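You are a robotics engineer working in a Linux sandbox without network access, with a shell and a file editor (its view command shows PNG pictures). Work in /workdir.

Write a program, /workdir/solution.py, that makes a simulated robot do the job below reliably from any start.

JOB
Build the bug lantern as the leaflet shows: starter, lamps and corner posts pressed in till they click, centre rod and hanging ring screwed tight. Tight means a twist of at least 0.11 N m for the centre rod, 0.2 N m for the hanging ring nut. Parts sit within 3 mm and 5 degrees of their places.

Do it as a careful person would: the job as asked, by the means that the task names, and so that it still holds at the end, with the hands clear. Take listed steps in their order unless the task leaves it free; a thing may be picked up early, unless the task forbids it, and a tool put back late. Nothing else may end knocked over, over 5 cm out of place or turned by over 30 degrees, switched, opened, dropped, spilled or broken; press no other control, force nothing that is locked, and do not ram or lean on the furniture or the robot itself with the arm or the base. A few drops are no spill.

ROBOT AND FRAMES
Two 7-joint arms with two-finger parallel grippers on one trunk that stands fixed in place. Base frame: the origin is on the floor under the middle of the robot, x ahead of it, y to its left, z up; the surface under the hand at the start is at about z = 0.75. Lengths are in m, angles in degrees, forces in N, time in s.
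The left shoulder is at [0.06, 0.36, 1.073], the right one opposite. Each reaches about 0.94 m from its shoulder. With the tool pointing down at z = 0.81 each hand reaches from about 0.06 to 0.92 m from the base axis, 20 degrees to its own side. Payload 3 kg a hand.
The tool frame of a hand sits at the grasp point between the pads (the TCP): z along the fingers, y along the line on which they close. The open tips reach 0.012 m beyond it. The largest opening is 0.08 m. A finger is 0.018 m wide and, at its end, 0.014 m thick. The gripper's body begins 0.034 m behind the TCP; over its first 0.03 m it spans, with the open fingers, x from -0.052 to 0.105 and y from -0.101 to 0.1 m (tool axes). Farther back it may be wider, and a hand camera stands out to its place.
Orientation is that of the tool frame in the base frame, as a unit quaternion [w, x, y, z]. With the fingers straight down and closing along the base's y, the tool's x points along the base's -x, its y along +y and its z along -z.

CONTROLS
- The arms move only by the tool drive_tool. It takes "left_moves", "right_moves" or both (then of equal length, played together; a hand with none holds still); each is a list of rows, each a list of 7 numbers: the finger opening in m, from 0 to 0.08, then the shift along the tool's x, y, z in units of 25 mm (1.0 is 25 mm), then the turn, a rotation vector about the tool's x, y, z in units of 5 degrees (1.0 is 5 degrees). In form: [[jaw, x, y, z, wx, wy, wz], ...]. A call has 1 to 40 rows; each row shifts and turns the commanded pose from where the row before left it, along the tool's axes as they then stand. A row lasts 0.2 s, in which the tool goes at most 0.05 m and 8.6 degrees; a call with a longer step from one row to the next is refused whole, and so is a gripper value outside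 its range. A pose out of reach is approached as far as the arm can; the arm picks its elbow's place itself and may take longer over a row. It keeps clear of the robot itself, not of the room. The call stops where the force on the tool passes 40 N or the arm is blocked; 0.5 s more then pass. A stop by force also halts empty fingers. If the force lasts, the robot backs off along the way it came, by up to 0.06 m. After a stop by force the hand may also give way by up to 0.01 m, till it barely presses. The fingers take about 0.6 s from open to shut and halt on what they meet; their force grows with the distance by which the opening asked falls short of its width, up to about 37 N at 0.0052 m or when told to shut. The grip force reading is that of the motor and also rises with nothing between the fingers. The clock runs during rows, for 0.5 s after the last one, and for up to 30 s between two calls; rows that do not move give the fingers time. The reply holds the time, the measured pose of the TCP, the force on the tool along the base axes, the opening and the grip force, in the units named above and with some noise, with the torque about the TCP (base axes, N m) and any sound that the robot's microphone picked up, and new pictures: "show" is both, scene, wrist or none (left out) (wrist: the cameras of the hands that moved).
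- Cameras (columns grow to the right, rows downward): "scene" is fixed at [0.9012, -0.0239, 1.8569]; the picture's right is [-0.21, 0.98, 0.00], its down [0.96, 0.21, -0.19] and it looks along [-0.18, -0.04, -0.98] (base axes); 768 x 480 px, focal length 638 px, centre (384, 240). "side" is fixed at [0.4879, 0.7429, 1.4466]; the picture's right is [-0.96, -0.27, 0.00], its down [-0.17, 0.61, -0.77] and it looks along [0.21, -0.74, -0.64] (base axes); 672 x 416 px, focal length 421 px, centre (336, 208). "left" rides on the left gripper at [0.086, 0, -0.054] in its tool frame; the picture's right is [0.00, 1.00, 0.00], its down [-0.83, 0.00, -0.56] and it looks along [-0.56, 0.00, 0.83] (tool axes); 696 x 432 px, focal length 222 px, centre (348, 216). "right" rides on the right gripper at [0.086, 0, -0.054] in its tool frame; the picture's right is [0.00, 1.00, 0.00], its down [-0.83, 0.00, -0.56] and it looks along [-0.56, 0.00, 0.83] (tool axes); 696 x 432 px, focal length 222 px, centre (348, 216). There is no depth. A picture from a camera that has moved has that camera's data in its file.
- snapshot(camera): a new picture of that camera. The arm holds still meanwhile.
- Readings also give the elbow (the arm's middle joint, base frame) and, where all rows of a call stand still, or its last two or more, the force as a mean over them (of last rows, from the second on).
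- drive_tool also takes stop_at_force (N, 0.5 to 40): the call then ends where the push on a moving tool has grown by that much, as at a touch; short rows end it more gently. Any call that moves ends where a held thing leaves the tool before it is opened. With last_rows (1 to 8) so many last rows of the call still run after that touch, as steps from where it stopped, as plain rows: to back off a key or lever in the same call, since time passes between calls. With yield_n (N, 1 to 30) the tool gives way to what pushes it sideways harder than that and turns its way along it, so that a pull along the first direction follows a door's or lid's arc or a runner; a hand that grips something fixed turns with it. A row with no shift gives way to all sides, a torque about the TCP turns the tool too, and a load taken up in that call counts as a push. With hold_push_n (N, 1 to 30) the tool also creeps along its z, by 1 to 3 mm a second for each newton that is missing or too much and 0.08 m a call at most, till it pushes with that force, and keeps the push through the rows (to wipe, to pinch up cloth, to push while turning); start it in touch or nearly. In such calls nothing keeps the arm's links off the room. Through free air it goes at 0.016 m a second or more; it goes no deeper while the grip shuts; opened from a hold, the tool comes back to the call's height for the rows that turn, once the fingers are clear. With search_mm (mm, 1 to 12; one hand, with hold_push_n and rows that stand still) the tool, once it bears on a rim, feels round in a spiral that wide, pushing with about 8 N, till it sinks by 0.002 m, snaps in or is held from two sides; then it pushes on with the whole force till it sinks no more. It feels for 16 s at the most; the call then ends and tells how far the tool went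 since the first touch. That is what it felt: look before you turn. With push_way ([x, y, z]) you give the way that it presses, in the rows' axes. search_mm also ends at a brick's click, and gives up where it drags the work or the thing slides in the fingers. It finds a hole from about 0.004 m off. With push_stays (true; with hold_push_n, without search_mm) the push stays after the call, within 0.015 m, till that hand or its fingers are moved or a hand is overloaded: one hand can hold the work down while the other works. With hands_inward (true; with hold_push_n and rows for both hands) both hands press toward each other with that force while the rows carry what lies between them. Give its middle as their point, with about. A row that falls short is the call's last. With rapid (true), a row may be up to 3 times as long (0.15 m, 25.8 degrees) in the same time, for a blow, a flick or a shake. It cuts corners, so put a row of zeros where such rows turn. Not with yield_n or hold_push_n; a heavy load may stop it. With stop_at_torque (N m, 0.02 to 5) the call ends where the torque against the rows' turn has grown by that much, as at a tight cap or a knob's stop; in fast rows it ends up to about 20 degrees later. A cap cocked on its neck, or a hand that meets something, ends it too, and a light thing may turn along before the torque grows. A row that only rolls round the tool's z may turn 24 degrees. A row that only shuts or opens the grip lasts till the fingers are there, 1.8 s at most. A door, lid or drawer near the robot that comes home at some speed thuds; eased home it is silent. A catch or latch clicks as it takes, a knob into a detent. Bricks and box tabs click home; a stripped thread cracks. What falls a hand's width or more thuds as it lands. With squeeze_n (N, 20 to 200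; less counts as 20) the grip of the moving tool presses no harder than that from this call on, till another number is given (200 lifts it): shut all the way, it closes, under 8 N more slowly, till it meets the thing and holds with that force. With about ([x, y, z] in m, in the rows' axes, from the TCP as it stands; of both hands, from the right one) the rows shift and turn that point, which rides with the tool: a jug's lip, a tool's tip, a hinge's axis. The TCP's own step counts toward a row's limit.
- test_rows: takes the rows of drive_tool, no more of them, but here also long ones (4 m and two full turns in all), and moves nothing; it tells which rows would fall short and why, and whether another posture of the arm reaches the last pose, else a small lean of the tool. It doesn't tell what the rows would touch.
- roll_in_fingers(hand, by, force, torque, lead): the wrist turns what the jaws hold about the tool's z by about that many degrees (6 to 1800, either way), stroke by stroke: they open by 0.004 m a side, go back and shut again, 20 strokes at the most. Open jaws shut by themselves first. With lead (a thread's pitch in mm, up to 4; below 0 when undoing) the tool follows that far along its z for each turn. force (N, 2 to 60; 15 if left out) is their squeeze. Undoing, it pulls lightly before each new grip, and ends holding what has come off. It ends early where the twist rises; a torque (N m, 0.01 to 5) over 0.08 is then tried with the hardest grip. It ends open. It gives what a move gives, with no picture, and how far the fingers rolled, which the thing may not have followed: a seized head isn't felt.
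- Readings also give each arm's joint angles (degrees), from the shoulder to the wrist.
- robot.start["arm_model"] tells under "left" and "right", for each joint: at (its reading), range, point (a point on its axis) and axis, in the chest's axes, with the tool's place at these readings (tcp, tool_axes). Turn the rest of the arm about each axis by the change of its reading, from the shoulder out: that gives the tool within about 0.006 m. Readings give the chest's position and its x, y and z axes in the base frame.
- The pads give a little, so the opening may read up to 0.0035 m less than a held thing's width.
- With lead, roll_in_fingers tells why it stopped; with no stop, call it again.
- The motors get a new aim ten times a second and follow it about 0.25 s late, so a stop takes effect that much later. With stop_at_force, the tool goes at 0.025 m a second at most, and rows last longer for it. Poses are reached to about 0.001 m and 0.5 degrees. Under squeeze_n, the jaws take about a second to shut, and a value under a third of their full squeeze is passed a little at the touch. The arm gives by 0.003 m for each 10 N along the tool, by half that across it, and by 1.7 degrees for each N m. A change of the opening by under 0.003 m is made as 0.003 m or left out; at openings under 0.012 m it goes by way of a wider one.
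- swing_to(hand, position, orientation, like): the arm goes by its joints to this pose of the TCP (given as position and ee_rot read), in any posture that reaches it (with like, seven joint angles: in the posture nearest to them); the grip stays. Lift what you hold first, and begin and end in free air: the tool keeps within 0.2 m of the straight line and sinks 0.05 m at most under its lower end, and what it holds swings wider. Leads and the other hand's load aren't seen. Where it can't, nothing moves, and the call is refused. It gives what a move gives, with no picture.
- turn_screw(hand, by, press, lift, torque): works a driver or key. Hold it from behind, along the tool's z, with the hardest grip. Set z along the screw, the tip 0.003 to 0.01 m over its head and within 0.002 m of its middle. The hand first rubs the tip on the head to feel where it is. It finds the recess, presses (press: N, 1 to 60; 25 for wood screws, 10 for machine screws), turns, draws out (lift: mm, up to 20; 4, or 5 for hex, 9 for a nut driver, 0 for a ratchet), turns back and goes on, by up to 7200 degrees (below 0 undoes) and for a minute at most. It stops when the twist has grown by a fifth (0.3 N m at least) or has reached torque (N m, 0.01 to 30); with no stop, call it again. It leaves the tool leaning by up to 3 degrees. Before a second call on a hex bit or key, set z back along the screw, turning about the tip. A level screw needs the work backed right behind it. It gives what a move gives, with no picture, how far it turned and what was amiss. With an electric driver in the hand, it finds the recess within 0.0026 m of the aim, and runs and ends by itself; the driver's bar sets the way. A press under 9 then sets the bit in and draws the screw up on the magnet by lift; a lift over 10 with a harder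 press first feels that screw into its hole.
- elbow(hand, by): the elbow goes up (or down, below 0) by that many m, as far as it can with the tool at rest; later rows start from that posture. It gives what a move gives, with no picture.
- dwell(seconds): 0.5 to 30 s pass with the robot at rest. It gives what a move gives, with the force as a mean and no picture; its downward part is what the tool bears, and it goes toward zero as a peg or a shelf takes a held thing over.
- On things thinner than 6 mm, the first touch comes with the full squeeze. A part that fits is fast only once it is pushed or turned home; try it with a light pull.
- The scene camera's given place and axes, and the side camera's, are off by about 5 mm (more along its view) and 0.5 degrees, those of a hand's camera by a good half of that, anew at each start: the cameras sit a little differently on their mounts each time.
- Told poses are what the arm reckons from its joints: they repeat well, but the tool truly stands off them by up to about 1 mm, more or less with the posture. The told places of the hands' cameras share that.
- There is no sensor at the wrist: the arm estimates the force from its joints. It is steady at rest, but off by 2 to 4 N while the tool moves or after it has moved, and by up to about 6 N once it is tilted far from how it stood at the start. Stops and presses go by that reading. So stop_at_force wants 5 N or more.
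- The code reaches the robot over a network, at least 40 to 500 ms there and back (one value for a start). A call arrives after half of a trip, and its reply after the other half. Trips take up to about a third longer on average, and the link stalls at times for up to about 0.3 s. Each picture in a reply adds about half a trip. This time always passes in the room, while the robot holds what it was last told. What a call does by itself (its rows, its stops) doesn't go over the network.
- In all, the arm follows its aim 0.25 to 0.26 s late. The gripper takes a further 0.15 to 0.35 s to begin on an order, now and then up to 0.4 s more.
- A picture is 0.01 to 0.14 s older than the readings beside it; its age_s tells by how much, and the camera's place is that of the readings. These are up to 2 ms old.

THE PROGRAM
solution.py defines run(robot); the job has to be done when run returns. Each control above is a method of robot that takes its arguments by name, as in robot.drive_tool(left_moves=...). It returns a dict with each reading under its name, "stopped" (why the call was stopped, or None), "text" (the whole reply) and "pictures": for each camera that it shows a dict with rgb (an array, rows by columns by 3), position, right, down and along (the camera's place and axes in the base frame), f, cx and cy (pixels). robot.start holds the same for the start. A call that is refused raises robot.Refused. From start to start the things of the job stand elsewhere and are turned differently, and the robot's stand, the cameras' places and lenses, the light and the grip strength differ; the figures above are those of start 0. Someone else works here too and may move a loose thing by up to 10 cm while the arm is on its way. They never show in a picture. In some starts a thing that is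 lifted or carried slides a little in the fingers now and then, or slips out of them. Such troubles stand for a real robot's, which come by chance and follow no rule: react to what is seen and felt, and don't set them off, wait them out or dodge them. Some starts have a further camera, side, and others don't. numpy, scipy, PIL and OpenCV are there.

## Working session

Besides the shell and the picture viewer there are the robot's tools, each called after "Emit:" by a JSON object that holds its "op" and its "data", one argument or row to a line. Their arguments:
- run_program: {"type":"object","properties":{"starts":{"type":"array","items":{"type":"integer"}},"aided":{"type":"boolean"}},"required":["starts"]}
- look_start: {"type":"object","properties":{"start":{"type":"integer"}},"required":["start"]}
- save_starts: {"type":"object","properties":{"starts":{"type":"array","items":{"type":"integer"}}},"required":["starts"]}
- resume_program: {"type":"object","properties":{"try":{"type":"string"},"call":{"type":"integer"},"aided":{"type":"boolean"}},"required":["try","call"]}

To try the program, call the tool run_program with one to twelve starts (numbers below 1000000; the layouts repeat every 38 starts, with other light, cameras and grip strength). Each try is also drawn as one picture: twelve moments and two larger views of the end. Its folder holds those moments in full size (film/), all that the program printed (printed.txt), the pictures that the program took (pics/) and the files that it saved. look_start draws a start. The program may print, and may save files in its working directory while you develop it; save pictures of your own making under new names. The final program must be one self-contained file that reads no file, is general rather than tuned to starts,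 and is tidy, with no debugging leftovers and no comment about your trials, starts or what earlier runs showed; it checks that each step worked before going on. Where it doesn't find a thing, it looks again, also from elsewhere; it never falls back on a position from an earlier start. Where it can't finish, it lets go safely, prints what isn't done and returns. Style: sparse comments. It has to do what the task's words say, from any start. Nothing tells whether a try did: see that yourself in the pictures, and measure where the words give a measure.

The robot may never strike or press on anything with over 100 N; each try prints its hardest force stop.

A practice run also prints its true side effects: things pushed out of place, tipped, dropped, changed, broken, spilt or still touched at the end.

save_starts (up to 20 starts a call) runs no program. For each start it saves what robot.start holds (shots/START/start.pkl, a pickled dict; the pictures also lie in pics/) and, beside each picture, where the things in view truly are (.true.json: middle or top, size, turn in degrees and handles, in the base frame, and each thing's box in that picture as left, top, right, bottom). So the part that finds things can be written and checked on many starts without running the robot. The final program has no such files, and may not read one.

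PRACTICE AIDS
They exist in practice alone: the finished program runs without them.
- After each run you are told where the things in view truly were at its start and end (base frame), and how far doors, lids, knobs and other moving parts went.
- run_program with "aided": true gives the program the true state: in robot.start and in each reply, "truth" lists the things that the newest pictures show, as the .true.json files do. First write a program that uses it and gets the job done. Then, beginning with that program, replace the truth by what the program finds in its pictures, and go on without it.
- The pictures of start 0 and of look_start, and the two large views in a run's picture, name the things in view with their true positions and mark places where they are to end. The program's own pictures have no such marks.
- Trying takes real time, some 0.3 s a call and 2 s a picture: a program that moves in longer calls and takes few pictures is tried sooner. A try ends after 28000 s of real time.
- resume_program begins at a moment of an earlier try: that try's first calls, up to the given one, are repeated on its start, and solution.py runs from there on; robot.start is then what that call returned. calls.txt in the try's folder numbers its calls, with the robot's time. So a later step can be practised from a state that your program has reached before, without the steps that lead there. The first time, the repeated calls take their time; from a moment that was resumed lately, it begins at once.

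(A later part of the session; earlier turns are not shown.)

View /workdir/tmp/chk1044.png

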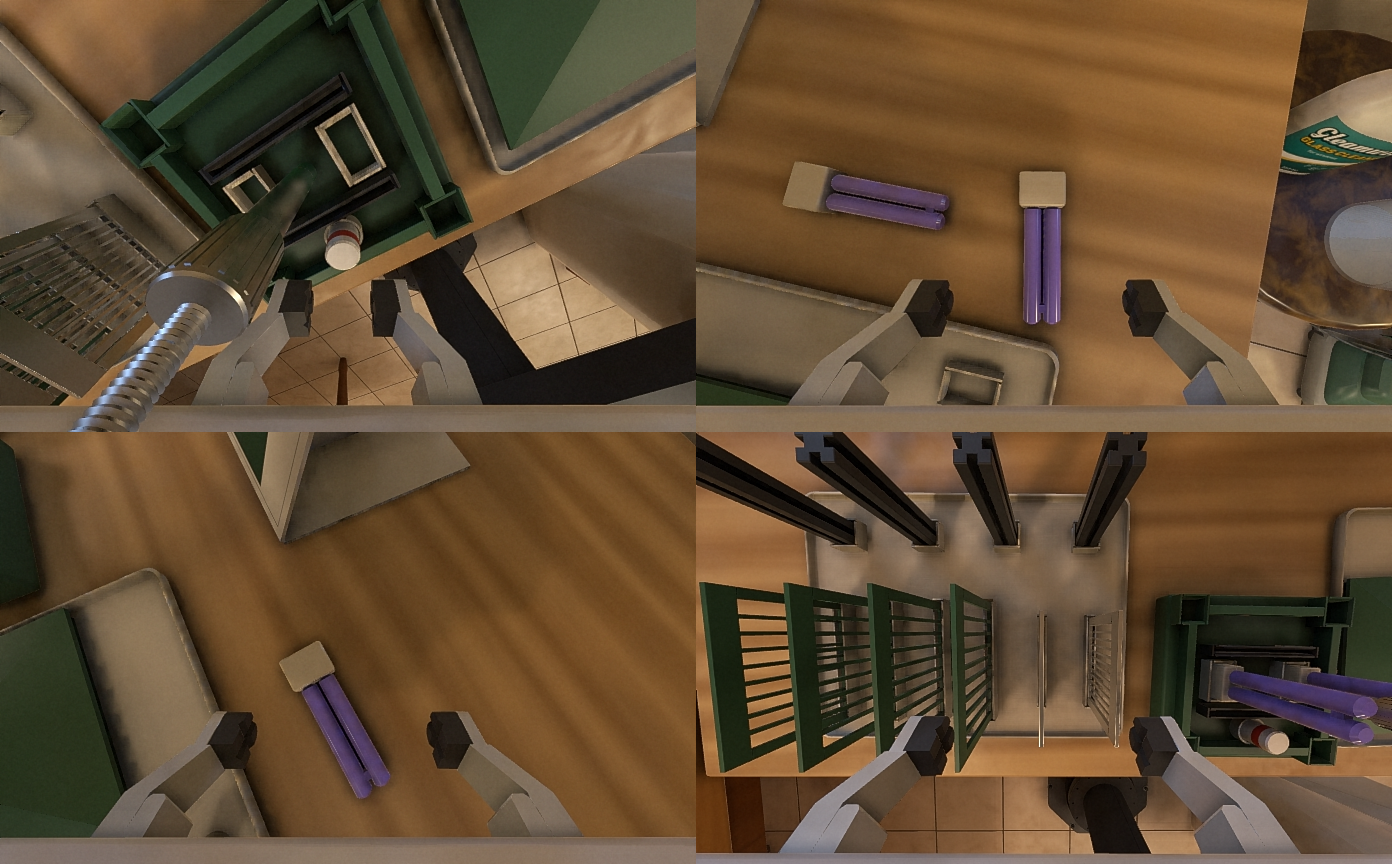

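View /workdir/runs/030_start1043/film.png

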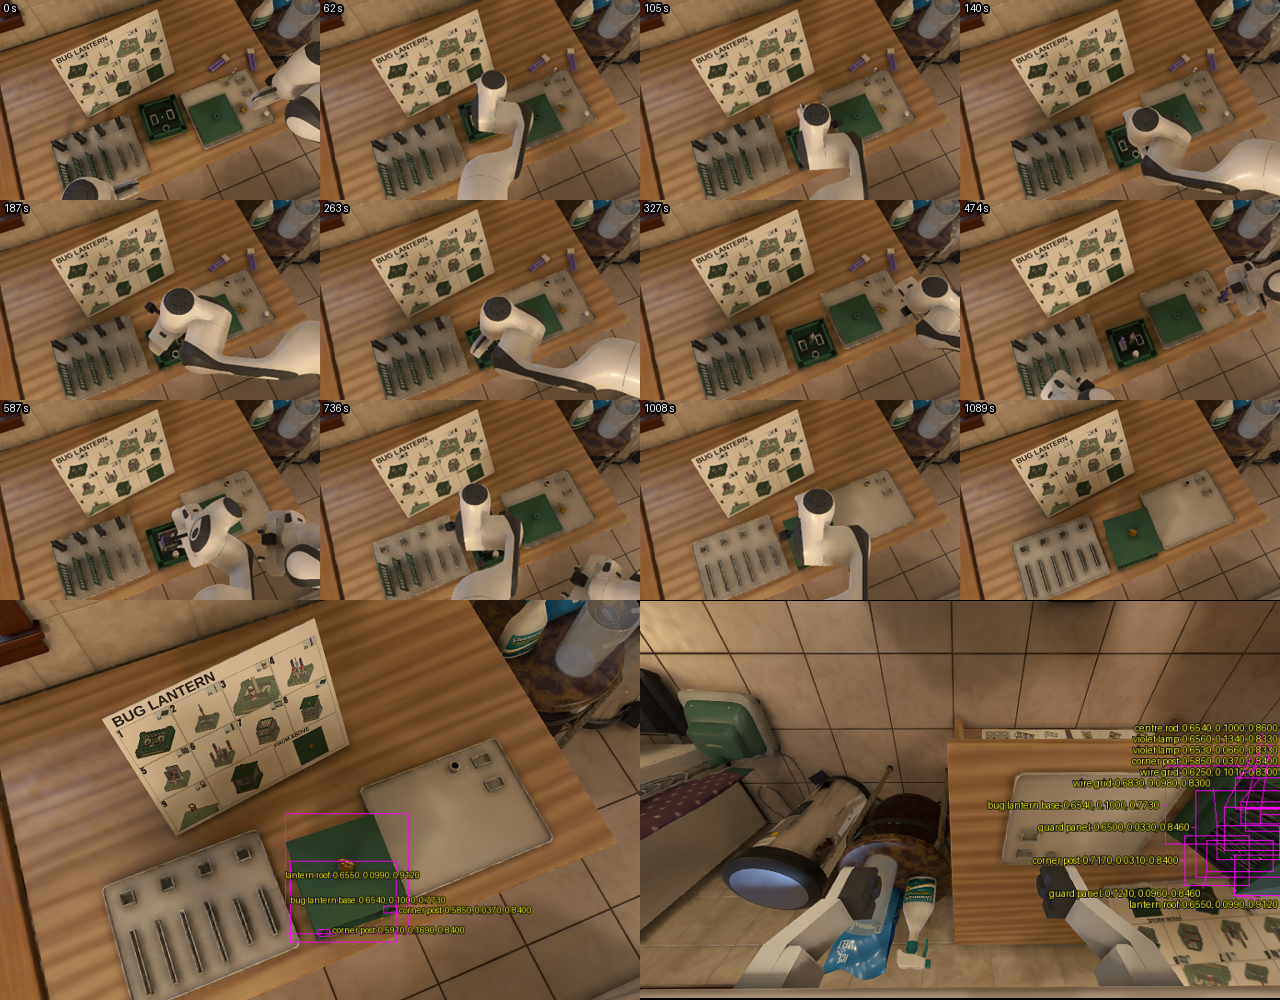

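Emit:
{"op": "run_program", "data": {
  "starts": [1048,1049,1050,1051,1052,1053,1054,1055,1056,1057,1058,1059]
}}

```text
start 1048: the program ran to its end; ended at 1226 s after 619 calls; force stops 0; side effects: none; picture: runs/031_start1048/film.png
truly, at the start (base frame, m): bug lantern base middle [0.727, -0.01, 0.773], turned 85.0 degrees; guard panel middle [0.718, 0.408, 0.806], turned 0.0 degrees; guard panel middle [0.718, 0.358, 0.806], turned 0.0 degrees; guard panel middle [0.718, 0.308, 0.806], turned 0.0 degrees; guard panel middle [0.718, 0.258, 0.806], turned 0.0 degrees; wire grid middle [0.718, 0.204, 0.804], turned 0.0 degrees; wire grid middle [0.718, 0.154, 0.804], turned 0.0 degrees; lantern roof middle [0.729, -0.218, 0.772], turned 0.0 degrees; corner post middle [0.845, 0.16, 0.814], turned 0.0 degrees; corner post middle [0.845, 0.24, 0.814], turned 0.0 degrees; corner post middle [0.845, 0.32, 0.814], turned 0.0 degrees; corner post middle [0.845, 0.4, 0.814], turned 0.0 degrees; violet lamp middle [0.815, -0.388, 0.806], turned 101.0 degrees; violet lamp middle [0.926, -0.458, 0.758], turned 29.0 degrees; lamp starter middle [0.666, -0.411, 0.771], turned 0.0 degrees; centre rod middle [0.85, -0.33, 0.834], turned 0.0 degrees
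truly, at the end (base frame, m): bug lantern base middle [0.703, -0.003, 0.773], turned 89.0 degrees; guard panel middle [0.637, -0.002, 0.846], turned -91.0 degrees; guard panel middle [0.704, 0.062, 0.846], turned -1.0 degrees; guard panel middle [0.703, -0.07, 0.846], turned -1.0 degrees; guard panel middle [0.769, -0.005, 0.846], turned 89.0 degrees; wire grid middle [0.732, -0.004, 0.83], turned -91.0 degrees; wire grid middle [0.677, -0.003, 0.83], turned -91.0 degrees; lantern roof middle [0.704, -0.004, 0.912], turned -1.0 degrees; corner post middle [0.768, -0.07, 0.84], turned -1.0 degrees; corner post middle [0.636, -0.068, 0.84], turned -1.0 degrees; corner post middle [0.638, 0.064, 0.84], turned -1.0 degrees; corner post middle [0.77, 0.062, 0.84], turned -91.0 degrees; violet lamp middle [0.703, 0.031, 0.833], turned -90.0 degrees; violet lamp middle [0.703, -0.037, 0.833], turned 90.0 degrees; lamp starter middle [0.751, -0.004, 0.797], turned -107.0 degrees; centre rod middle [0.703, -0.003, 0.86], turned 58.0 degrees

start 1049: the program ran to its end; ended at 1393 s after 676 calls; force stops 0; side effects: none; picture: runs/031_start1049/film.png
truly, at the start (base frame, m): bug lantern base middle [0.734, -0.047, 0.773], turned -86.0 degrees; guard panel middle [0.668, 0.358, 0.806], turned 0.0 degrees; guard panel middle [0.668, 0.308, 0.806], turned 0.0 degrees; guard panel middle [0.668, 0.258, 0.806], turned 0.0 degrees; guard panel middle [0.668, 0.208, 0.806], turned 0.0 degrees; wire grid middle [0.668, 0.154, 0.804], turned 0.0 degrees; wire grid middle [0.668, 0.104, 0.804], turned 0.0 degrees; lantern roof middle [0.685, -0.262, 0.772], turned 0.0 degrees; corner post middle [0.795, 0.11, 0.814], turned 0.0 degrees; corner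 post middle [0.795, 0.19, 0.814], turned 0.0 degrees; corner post middle [0.795, 0.27, 0.814], turned 0.0 degrees; corner post middle [0.795, 0.35, 0.814], turned 0.0 degrees; violet lamp middle [0.915, -0.297, 0.758], turned 81.0 degrees; violet lamp middle [0.901, -0.408, 0.758], turned -159.0 degrees; lamp starter middle [0.62, -0.455, 0.771], turned 0.0 degrees; centre rod middle [0.805, -0.375, 0.834], turned 0.0 degrees
truly, at the end (base frame, m): bug lantern base middle [0.655, -0.05, 0.773], turned -91.0 degrees; guard panel middle [0.589, -0.049, 0.846], turned -92.0 degrees; guard panel middle [0.657, 0.016, 0.846], turned -2.0 degrees; guard panel middle [0.654, -0.116, 0.846], turned -1.0 degrees; guard panel middle [0.721, -0.053, 0.846], turned -91.0 degrees; wire grid middle [0.684, -0.051, 0.83], turned 89.0 degrees; wire grid middle [0.626, -0.049, 0.83], turned 89.0 degrees; lantern roof middle [0.656, -0.05, 0.912], turned -1.0 degrees; corner post middle [0.719, -0.118, 0.84], turned -1.0 degrees; corner post middle [0.59, 0.017, 0.84], turned -1.0 degrees; corner post middle [0.722, 0.014, 0.84], turned -2.0 degrees; corner post middle [0.587, -0.114, 0.84], turned -1.0 degrees; violet lamp middle [0.654, -0.084, 0.833], turned -91.0 degrees; violet lamp middle [0.656, -0.016, 0.833], turned 88.0 degrees; centre rod middle [0.655, -0.05, 0.86], turned 59.0 degrees; hanging ring nut middle [0.655, -0.05, 0.954], turned -103.0 degrees

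start 1050: the program ran to its end; ended at 1436 s after 717 calls; force stops 0; side effects: none; picture: runs/031_start1050/film.png
truly, at the start (base frame, m): bug lantern base middle [0.689, 0.053, 0.773], turned -85.0 degrees; guard panel middle [0.668, 0.458, 0.806], turned 0.0 degrees; guard panel middle [0.668, 0.408, 0.806], turned 0.0 degrees; guard panel middle [0.668, 0.358, 0.806], turned 0.0 degrees; guard panel middle [0.668, 0.308, 0.806], turned 0.0 degrees; wire grid middle [0.668, 0.254, 0.804], turned 0.0 degrees; wire grid middle [0.668, 0.204, 0.804], turned 0.0 degrees; lantern roof middle [0.685, -0.162, 0.772], turned 0.0 degrees; corner post middle [0.795, 0.21, 0.814], turned 0.0 degrees; corner post middle [0.795, 0.29, 0.814], turned 0.0 degrees; corner post middle [0.795, 0.37, 0.814], turned 0.0 degrees; corner post middle [0.795, 0.45, 0.814], turned 0.0 degrees; violet lamp middle [0.756, -0.415, 0.758], turned -177.0 degrees; violet lamp middle [0.915, -0.233, 0.758], turned -72.0 degrees; lamp starter middle [0.62, -0.355, 0.771], turned 0.0 degrees; centre rod middle [0.805, -0.275, 0.834], turned 0.0 degrees
truly, at the end (base frame, m): bug lantern base middle [0.656, 0.04, 0.773], turned -96.0 degrees; guard panel middle [0.59, 0.047, 0.846], turned -96.0 degrees; guard panel middle [0.664, 0.106, 0.846], turned -6.0 degrees; guard panel middle [0.648, -0.026, 0.846], turned -6.0 degrees; guard panel middle [0.722, 0.033, 0.846], turned 84.0 degrees; wire grid middle [0.685, 0.037, 0.83], turned -96.0 degrees; wire grid middle [0.627, 0.044, 0.83], turned -96.0 degrees; lantern roof middle [0.656, 0.039, 0.912], turned -6.0 degrees; corner post middle [0.729, 0.099, 0.84], turned -6.0 degrees; corner post middle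 [0.715, -0.032, 0.84], turned -6.0 degrees; corner post middle [0.598, 0.113, 0.84], turned -6.0 degrees; corner post middle [0.583, -0.018, 0.84], turned -97.0 degrees; violet lamp middle [0.66, 0.074, 0.833], turned -96.0 degrees; violet lamp middle [0.652, 0.007, 0.833], turned 84.0 degrees; lamp starter middle [0.608, 0.046, 0.797], turned 75.0 degrees; centre rod middle [0.656, 0.04, 0.86], turned 53.0 degrees

start 1051: the program ran to its end; ended at 1618 s after 694 calls; force stops 0; side effects: none; picture: runs/031_start1051/film.png
truly, at the start (base frame, m): bug lantern base middle [0.712, 0.099, 0.773], turned -92.0 degrees; guard panel middle [0.668, 0.508, 0.806], turned 0.0 degrees; guard panel middle [0.668, 0.458, 0.806], turned 0.0 degrees; guard panel middle [0.668, 0.408, 0.806], turned 0.0 degrees; guard panel middle [0.668, 0.358, 0.806], turned 0.0 degrees; wire grid middle [0.668, 0.304, 0.804], turned 0.0 degrees; wire grid middle [0.668, 0.254, 0.804], turned 0.0 degrees; lantern roof middle [0.667, -0.119, 0.772], turned 4.0 degrees; corner post middle [0.795, 0.26, 0.814], turned 0.0 degrees; corner post middle [0.795, 0.34, 0.814], turned 0.0 degrees; corner post middle [0.795, 0.42, 0.814], turned 0.0 degrees; corner post middle [0.795, 0.5, 0.814], turned 0.0 degrees; violet lamp middle [0.913, -0.193, 0.758], turned -30.0 degrees; violet lamp middle [0.776, -0.363, 0.758], turned 3.0 degrees; lamp starter middle [0.616, -0.316, 0.771], turned 4.0 degrees; centre rod middle [0.795, -0.223, 0.834], turned 4.0 degrees
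truly, at the end (base frame, m): bug lantern base middle [0.649, 0.098, 0.773], turned -91.0 degrees; guard panel middle [0.651, 0.165, 0.846], turned -1.0 degrees; guard panel middle [0.647, 0.033, 0.846], turned -2.0 degrees; guard panel middle [0.583, 0.101, 0.846], turned -91.0 degrees; guard panel middle [0.715, 0.098, 0.846], turned -92.0 degrees; wire grid middle [0.62, 0.099, 0.83], turned 88.0 degrees; wire grid middle [0.68, 0.098, 0.83], turned 89.0 degrees; lantern roof middle [0.649, 0.1, 0.912], turned -1.0 degrees; corner post middle [0.713, 0.031, 0.84], turned -2.0 degrees; corner post middle [0.584, 0.166, 0.84], turned -2.0 degrees; corner post middle [0.581, 0.034, 0.84], turned -1.0 degrees; corner post middle [0.716, 0.163, 0.84], turned -91.0 degrees; violet lamp middle [0.65, 0.132, 0.833], turned 89.0 degrees; violet lamp middle [0.648, 0.064, 0.833], turned -91.0 degrees; lamp starter middle [0.601, 0.1, 0.797], turned 67.0 degrees; centre rod middle [0.649, 0.098, 0.86], turned 59.0 degrees

start 1052: the program ran to its end; ended at 909 s after 199 calls; force stops 0; side effects: bl base is still touched; picture: runs/031_start1052/film.png
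truly, at the start (base frame, m): bug lantern base middle [0.732, 0.011, 0.773], turned 177.0 degrees; guard panel middle [0.668, 0.408, 0.806], turned 0.0 degrees; guard panel middle [0.668, 0.358, 0.806], turned 0.0 degrees; guard panel middle [0.668, 0.308, 0.806], turned 0.0 degrees; guard panel middle [0.668, 0.258, 0.806], turned 0.0 degrees; wire grid middle [0.668, 0.204, 0.804], turned 0.0 degrees; wire grid middle [0.668, 0.154, 0.804], turned 0.0 degrees; lantern roof middle [0.678, -0.213, 0.772], turned 1.0 degrees; corner post middle [0.795, 0.16, 0.814], turned 0.0 degrees; corner post middle [0.795, 0.24, 0.814], turned 0.0 degrees; corner post middle [0.795, 0.32, 0.814], turned 0.0 degrees; corner post middle [0.795, 0.4, 0.814], turned 0.0 degrees; violet lamp middle [0.916, -0.439, 0.758], turned -80.0 degrees; violet lamp middle [0.795, -0.39, 0.806], turned 1.0 degrees; lamp starter middle [0.616, -0.407, 0.771], turned 1.0 degrees; centre rod middle [0.799, -0.325, 0.834], turned 1.0 degrees
truly, at the end (base frame, m): bug lantern base middle [0.522, 0.5, 0.989], turned 180.0 degrees; guard panel middle [0.668, 0.408, 0.806], turned 0.0 degrees; guard panel middle [0.668, 0.358, 0.806], turned 0.0 degrees; guard panel middle [0.668, 0.308, 0.806], turned 0.0 degrees; guard panel middle [0.668, 0.258, 0.806], turned 0.0 degrees; wire grid middle [0.668, 0.204, 0.804], turned 0.0 degrees; wire grid middle [0.668, 0.154, 0.804], turned 0.0 degrees; lantern roof middle [0.678, -0.213, 0.772], turned 1.0 degrees; corner post middle [0.795, 0.16, 0.814], turned 0.0 degrees; corner post middle [0.795, 0.24, 0.814], turned 0.0 degrees; corner post middle [0.795, 0.32, 0.814], turned 0.0 degrees; corner post middle [0.795, 0.4, 0.814], turned 0.0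 degrees; violet lamp middle [0.916, -0.439, 0.758], turned -80.0 degrees; violet lamp middle [0.795, -0.39, 0.806], turned 1.0 degrees; lamp starter middle [0.616, -0.407, 0.771], turned 1.0 degrees; centre rod middle [0.799, -0.325, 0.834], turned 1.0 degrees
Stopped: the base is nowhere to be seen. Not fitted: centre rod, starter, lamp, lamp, wire grid, wire grid, corner post, corner post, corner post, corner post, guard panel, guard panel, guard panel, guard panel, roof, hanging ring.

start 1053: the program ran to its end; ended at 1246 s after 660 calls; force stops 0; side effects: none; picture: runs/031_start1053/film.png
truly, at the start (base frame, m): bug lantern base middle [0.693, -0.004, 0.773], turned -81.0 degrees; guard panel middle [0.668, 0.408, 0.806], turned 0.0 degrees; guard panel middle [0.668, 0.358, 0.806], turned 0.0 degrees; guard panel middle [0.668, 0.308, 0.806], turned 0.0 degrees; guard panel middle [0.668, 0.258, 0.806], turned 0.0 degrees; wire grid middle [0.668, 0.204, 0.804], turned 0.0 degrees; wire grid middle [0.668, 0.154, 0.804], turned 0.0 degrees; lantern roof middle [0.685, -0.212, 0.772], turned 0.0 degrees; corner post middle [0.795, 0.16, 0.814], turned 0.0 degrees; corner post middle [0.795, 0.24, 0.814], turned 0.0 degrees; corner post middle [0.795, 0.32, 0.814], turned 0.0 degrees; corner post middle [0.795, 0.4, 0.814], turned 0.0 degrees; violet lamp middle [0.874, -0.292, 0.802], turned 93.0 degrees; violet lamp middle [0.909, -0.395, 0.758], turned 102.0 degrees; lamp starter middle [0.62, -0.405, 0.771], turned 0.0 degrees; centre rod middle [0.805, -0.325, 0.834], turned 0.0 degrees
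truly, at the end (base frame, m): bug lantern base middle [0.657, -0.011, 0.773], turned -90.0 degrees; guard panel middle [0.591, -0.011, 0.846], turned -91.0 degrees; guard panel middle [0.656, -0.077, 0.846], turned 0.0 degrees; guard panel middle [0.657, 0.054, 0.846], turned 0.0 degrees; guard panel middle [0.723, -0.012, 0.846], turned -90.0 degrees; wire grid middle [0.686, -0.011, 0.83], turned 90.0 degrees; wire grid middle [0.628, -0.011, 0.83], turned -91.0 degrees; lantern roof middle [0.658, -0.012, 0.912], turned 0.0 degrees; corner post middle [0.723, -0.077, 0.84], turned 0.0 degrees; corner post middle [0.591, -0.076, 0.84], turned 0.0 degrees; corner post middle [0.591, 0.056, 0.84], turned 0.0 degrees; corner post middle [0.723, 0.055, 0.84], turned 90.0 degrees; violet lamp middle [0.657, 0.023, 0.833], turned 90.0 degrees; violet lamp middle [0.657, -0.045, 0.833], turned -90.0 degrees; lamp starter middle [0.609, -0.011, 0.797], turned 93.0 degrees; centre rod middle [0.657, -0.011, 0.86], turned -16.0 degrees

start 1054: the program ran to its end; ended at 1206 s after 675 calls; force stops 0; side effects: none; picture: runs/031_start1054/film.png
truly, at the start (base frame, m): bug lantern base middle [0.729, 0.0, 0.773], turned -168.0 degrees; guard panel middle [0.718, 0.408, 0.806], turned 0.0 degrees; guard panel middle [0.718, 0.358, 0.806], turned 0.0 degrees; guard panel middle [0.718, 0.308, 0.806], turned 0.0 degrees; guard panel middle [0.718, 0.258, 0.806], turned 0.0 degrees; wire grid middle [0.718, 0.204, 0.804], turned 0.0 degrees; wire grid middle [0.718, 0.154, 0.804], turned 0.0 degrees; lantern roof middle [0.732, -0.225, 0.772], turned 0.0 degrees; corner post middle [0.845, 0.16, 0.814], turned 0.0 degrees; corner post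 middle [0.845, 0.24, 0.814], turned 0.0 degrees; corner post middle [0.845, 0.32, 0.814], turned 0.0 degrees; corner post middle [0.845, 0.4, 0.814], turned 0.0 degrees; violet lamp middle [0.925, -0.29, 0.758], turned 87.0 degrees; violet lamp middle [0.957, -0.405, 0.802], turned 54.0 degrees; lamp starter middle [0.669, -0.418, 0.771], turned 0.0 degrees; centre rod middle [0.853, -0.337, 0.834], turned 0.0 degrees
truly, at the end (base frame, m): bug lantern base middle [0.706, -0.009, 0.773], turned 176.0 degrees; guard panel middle [0.771, -0.014, 0.846], turned -94.0 degrees; guard panel middle [0.64, -0.004, 0.846], turned -94.0 degrees; guard panel middle [0.701, -0.075, 0.846], turned -4.0 degrees; guard panel middle [0.709, 0.058, 0.846], turned -4.0 degrees; wire grid middle [0.704, -0.037, 0.83], turned -4.0 degrees; wire grid middle [0.708, 0.02, 0.83], turned -4.0 degrees; lantern roof middle [0.706, -0.01, 0.912], turned -4.0 degrees; corner post middle [0.635, -0.07, 0.84], turned -4.0 degrees; corner post middle [0.767, -0.079, 0.84], turned -4.0 degrees; corner post middle [0.644, 0.062, 0.84], turned -4.0 degrees; corner post middle [0.776, 0.053, 0.84], turned -4.0 degrees; violet lamp middle [0.672, -0.006, 0.833], turned -4.0 degrees; violet lamp middle [0.74, -0.011, 0.833], turned 176.0 degrees; lamp starter middle [0.709, 0.039, 0.797], turned 65.0 degrees; centre rod middle [0.706, -0.009, 0.86], turned 56.0 degrees

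start 1055: the program ran to its end; ended at 1426 s after 650 calls; force stops 0; side effects: none; picture: runs/031_start1055/film.png
truly, at the start (base frame, m): bug lantern base middle [0.818, 0.1, 0.773], turned -89.0 degrees; guard panel middle [0.718, 0.508, 0.806], turned 0.0 degrees; guard panel middle [0.718, 0.458, 0.806], turned 0.0 degrees; guard panel middle [0.718, 0.408, 0.806], turned 0.0 degrees; guard panel middle [0.718, 0.358, 0.806], turned 0.0 degrees; wire grid middle [0.718, 0.304, 0.804], turned 0.0 degrees; wire grid middle [0.718, 0.254, 0.804], turned 0.0 degrees; lantern roof middle [0.724, -0.102, 0.772], turned 1.0 degrees; corner post middle [0.845, 0.26, 0.814], turned 0.0 degrees; corner post middle [0.845, 0.34, 0.814], turned 0.0 degrees; corner post middle [0.845, 0.42, 0.814], turned 0.0 degrees; corner post middle [0.845, 0.5, 0.814], turned 0.0 degrees; violet lamp middle [0.834, -0.382, 0.758], turned 0.0 degrees; violet lamp middle [0.946, -0.35, 0.758], turned -93.0 degrees; lamp starter middle [0.662, -0.296, 0.771], turned 1.0 degrees; centre rod middle [0.846, -0.213, 0.834], turned 1.0 degrees
truly, at the end (base frame, m): bug lantern base middle [0.705, 0.108, 0.773], turned -93.0 degrees; guard panel middle [0.639, 0.111, 0.846], turned -94.0 degrees; guard panel middle [0.709, 0.173, 0.846], turned -3.0 degrees; guard panel middle [0.701, 0.042, 0.846], turned -3.0 degrees; guard panel middle [0.77, 0.104, 0.846], turned -93.0 degrees; wire grid middle [0.737, 0.106, 0.83], turned 87.0 degrees; wire grid middle [0.676, 0.109, 0.83], turned -93.0 degrees; lantern roof middle [0.705, 0.106, 0.912], turned -3.0 degrees; corner post middle [0.635, 0.046, 0.84], turned -4.0 degrees; corner post middle [0.775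, 0.17, 0.84], turned -3.0 degrees; corner post middle [0.767, 0.038, 0.84], turned -3.0 degrees; corner post middle [0.643, 0.178, 0.84], turned -3.0 degrees; violet lamp middle [0.703, 0.074, 0.833], turned -94.0 degrees; violet lamp middle [0.707, 0.142, 0.833], turned 85.0 degrees; lamp starter middle [0.657, 0.111, 0.797], turned 114.0 degrees; centre rod middle [0.705, 0.108, 0.86], turned 56.0 degrees

start 1056: the program ran to its end; ended at 1350 s after 725 calls; force stops 0; side effects: none; picture: runs/031_start1056/film.png
truly, at the start (base frame, m): bug lantern base middle [0.771, 0.097, 0.773], turned -91.0 degrees; guard panel middle [0.668, 0.508, 0.806], turned 0.0 degrees; guard panel middle [0.668, 0.458, 0.806], turned 0.0 degrees; guard panel middle [0.668, 0.408, 0.806], turned 0.0 degrees; guard panel middle [0.668, 0.358, 0.806], turned 0.0 degrees; wire grid middle [0.668, 0.304, 0.804], turned 0.0 degrees; wire grid middle [0.668, 0.254, 0.804], turned 0.0 degrees; lantern roof middle [0.677, -0.112, 0.772], turned 5.0 degrees; corner post middle [0.795, 0.26, 0.814], turned 0.0 degrees; corner post middle [0.795, 0.34, 0.814], turned 0.0 degrees; corner post middle [0.795, 0.42, 0.814], turned 0.0 degrees; corner post middle [0.795, 0.5, 0.814], turned 0.0 degrees; violet lamp middle [0.895, -0.343, 0.758], turned 31.0 degrees; violet lamp middle [0.89, -0.168, 0.758], turned 83.0 degrees; lamp starter middle [0.628, -0.31, 0.771], turned 5.0 degrees; centre rod middle [0.806, -0.215, 0.834], turned 5.0 degrees
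truly, at the end (base frame, m): bug lantern base middle [0.649, 0.106, 0.773], turned -94.0 degrees; guard panel middle [0.716, 0.102, 0.846], turned -94.0 degrees; guard panel middle [0.584, 0.112, 0.846], turned -94.0 degrees; guard panel middle [0.654, 0.172, 0.846], turned -4.0 degrees; guard panel middle [0.644, 0.04, 0.846], turned -4.0 degrees; wire grid middle [0.678, 0.105, 0.83], turned -94.0 degrees; wire grid middle [0.621, 0.108, 0.83], turned 86.0 degrees; lantern roof middle [0.649, 0.107, 0.912], turned -4.0 degrees; corner post middle [0.72, 0.167, 0.84], turned -94.0 degrees; corner post middle [0.588, 0.177, 0.84], turned -4.0 degrees; corner post middle [0.579, 0.045, 0.84], turned -4.0 degrees; corner post middle [0.71, 0.036, 0.84], turned -94.0 degrees; violet lamp middle [0.652, 0.14, 0.833], turned 87.0 degrees; violet lamp middle [0.647, 0.072, 0.833], turned -95.0 degrees; lamp starter middle [0.601, 0.11, 0.797], turned 63.0 degrees; centre rod middle [0.649, 0.106, 0.86], turned 55.0 degrees

start 1057: the program ran to its end; ended at 1138 s after 593 calls; force stops 0; side effects: none; picture: runs/031_start1057/film.png
truly, at the start (base frame, m): bug lantern base middle [0.717, 0.058, 0.773], turned 100.0 degrees; guard panel middle [0.668, 0.458, 0.806], turned 0.0 degrees; guard panel middle [0.668, 0.408, 0.806], turned 0.0 degrees; guard panel middle [0.668, 0.358, 0.806], turned 0.0 degrees; guard panel middle [0.668, 0.308, 0.806], turned 0.0 degrees; wire grid middle [0.668, 0.254, 0.804], turned 0.0 degrees; wire grid middle [0.668, 0.204, 0.804], turned 0.0 degrees; lantern roof middle [0.685, -0.162, 0.772], turned 0.0 degrees; corner post middle [0.795, 0.21, 0.814], turned 0.0 degrees; corner post middle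 [0.795, 0.29, 0.814], turned 0.0 degrees; corner post middle [0.795, 0.37, 0.814], turned 0.0 degrees; corner post middle [0.795, 0.45, 0.814], turned 0.0 degrees; violet lamp middle [0.895, -0.196, 0.758], turned -134.0 degrees; violet lamp middle [0.797, -0.381, 0.806], turned -82.0 degrees; lamp starter middle [0.62, -0.355, 0.771], turned 0.0 degrees; centre rod middle [0.805, -0.275, 0.834], turned 0.0 degrees
truly, at the end (base frame, m): bug lantern base middle [0.657, 0.052, 0.773], turned 89.0 degrees; guard panel middle [0.59, 0.052, 0.846], turned -91.0 degrees; guard panel middle [0.658, 0.117, 0.846], turned -1.0 degrees; guard panel middle [0.656, -0.015, 0.846], turned -1.0 degrees; guard panel middle [0.723, 0.049, 0.846], turned 89.0 degrees; wire grid middle [0.686, 0.051, 0.83], turned 89.0 degrees; wire grid middle [0.63, 0.052, 0.83], turned -91.0 degrees; lantern roof middle [0.658, 0.051, 0.912], turned -1.0 degrees; corner post middle [0.724, 0.116, 0.84], turned -1.0 degrees; corner post middle [0.592, 0.119, 0.84], turned -1.0 degrees; corner post middle [0.589, -0.013, 0.84], turned -2.0 degrees; corner post middle [0.721, -0.016, 0.84], turned -92.0 degrees; violet lamp middle [0.656, 0.018, 0.833], turned -91.0 degrees; violet lamp middle [0.658, 0.086, 0.833], turned 90.0 degrees; lamp starter middle [0.705, 0.05, 0.797], turned -95.0 degrees; centre rod middle [0.657, 0.052, 0.86], turned 59.0 degrees

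start 1058: the program ran to its end; ended at 666 s after 226 calls; force stops 0; side effects: bl base is still touched; picture: runs/031_start1058/film.png
truly, at the start (base frame, m): bug lantern base middle [0.702, 0.044, 0.773], turned -97.0 degrees; guard panel middle [0.668, 0.458, 0.806], turned 0.0 degrees; guard panel middle [0.668, 0.408, 0.806], turned 0.0 degrees; guard panel middle [0.668, 0.358, 0.806], turned 0.0 degrees; guard panel middle [0.668, 0.308, 0.806], turned 0.0 degrees; wire grid middle [0.668, 0.254, 0.804], turned 0.0 degrees; wire grid middle [0.668, 0.204, 0.804], turned 0.0 degrees; lantern roof middle [0.675, -0.171, 0.772], turned 2.0 degrees; corner post middle [0.795, 0.21, 0.814], turned 0.0 degrees; corner post middle [0.795, 0.29, 0.814], turned 0.0 degrees; corner post middle [0.795, 0.37, 0.814], turned 0.0 degrees; corner post middle [0.795, 0.45, 0.814], turned 0.0 degrees; violet lamp middle [0.912, -0.301, 0.758], turned 81.0 degrees; violet lamp middle [0.766, -0.344, 0.806], turned -37.0 degrees; lamp starter middle [0.617, -0.367, 0.771], turned 2.0 degrees; centre rod middle [0.799, -0.28, 0.834], turned 2.0 degrees
truly, at the end (base frame, m): bug lantern base middle [0.493, -0.495, 0.993], turned 180.0 degrees; guard panel middle [0.668, 0.458, 0.806], turned 0.0 degrees; guard panel middle [0.668, 0.408, 0.806], turned 0.0 degrees; guard panel middle [0.668, 0.358, 0.806], turned 0.0 degrees; guard panel middle [0.668, 0.308, 0.806], turned 0.0 degrees; wire grid middle [0.668, 0.254, 0.804], turned 0.0 degrees; wire grid middle [0.668, 0.204, 0.804], turned 0.0 degrees; lantern roof middle [0.675, -0.171, 0.772], turned 2.0 degrees; corner post middle [0.795, 0.21, 0.814], turned 0.0 degrees; corner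 post middle [0.795, 0.29, 0.814], turned 0.0 degrees; corner post middle [0.795, 0.37, 0.814], turned 0.0 degrees; corner post middle [0.795, 0.45, 0.814], turned 0.0 degrees; violet lamp middle [0.912, -0.301, 0.758], turned 81.0 degrees; violet lamp middle [0.766, -0.344, 0.806], turned -37.0 degrees; lamp starter middle [0.617, -0.367, 0.771], turned 2.0 degrees; centre rod middle [0.799, -0.28, 0.834], turned 2.0 degrees
Stopped: the base is nowhere to be seen. Not fitted: centre rod, starter, lamp, lamp, wire grid, wire grid, corner post, corner post, corner post, corner post, guard panel, guard panel, guard panel, guard panel, roof, hanging ring.

start 1059: the program ran to its end; ended at 1089 s after 617 calls; force stops 0; side effects: none; picture: runs/031_start1059/film.png
truly, at the start (base frame, m): bug lantern base middle [0.723, 0.055, 0.773], turned -89.0 degrees; guard panel middle [0.668, 0.458, 0.806], turned 0.0 degrees; guard panel middle [0.668, 0.408, 0.806], turned 0.0 degrees; guard panel middle [0.668, 0.358, 0.806], turned 0.0 degrees; guard panel middle [0.668, 0.308, 0.806], turned 0.0 degrees; wire grid middle [0.668, 0.254, 0.804], turned 0.0 degrees; wire grid middle [0.668, 0.204, 0.804], turned 0.0 degrees; lantern roof middle [0.686, -0.153, 0.772], turned 1.0 degrees; corner post middle [0.795, 0.21, 0.814], turned 0.0 degrees; corner post middle [0.795, 0.29, 0.814], turned 0.0 degrees; corner post middle [0.795, 0.37, 0.814], turned 0.0 degrees; corner post middle [0.795, 0.45, 0.814], turned 0.0 degrees; violet lamp middle [0.745, -0.33, 0.806], turned 1.0 degrees; violet lamp middle [0.917, -0.367, 0.758], turned 16.0 degrees; lamp starter middle [0.625, -0.347, 0.771], turned 1.0 degrees; centre rod middle [0.808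, -0.263, 0.834], turned 1.0 degrees
truly, at the end (base frame, m): bug lantern base middle [0.657, 0.052, 0.773], turned -92.0 degrees; guard panel middle [0.591, 0.055, 0.846], turned -93.0 degrees; guard panel middle [0.661, 0.119, 0.846], turned -2.0 degrees; guard panel middle [0.655, -0.013, 0.846], turned -3.0 degrees; guard panel middle [0.723, 0.05, 0.846], turned -93.0 degrees; wire grid middle [0.686, 0.051, 0.83], turned 88.0 degrees; wire grid middle [0.626, 0.054, 0.83], turned 88.0 degrees; lantern roof middle [0.656, 0.051, 0.912], turned -3.0 degrees; corner post middle [0.72, -0.016, 0.84], turned -2.0 degrees; corner post middle [0.594, 0.121, 0.84], turned -3.0 degrees; corner post middle [0.588, -0.011, 0.84], turned -2.0 degrees; corner post middle [0.726, 0.115, 0.84], turned -2.0 degrees; violet lamp middle [0.659, 0.086, 0.833], turned 87.0 degrees; violet lamp middle [0.656, 0.018, 0.833], turned 88.0 degrees; lamp starter middle [0.609, 0.054, 0.797], turned 95.0 degrees; centre rod middle [0.657, 0.052, 0.86], turned 57.0 degrees
```

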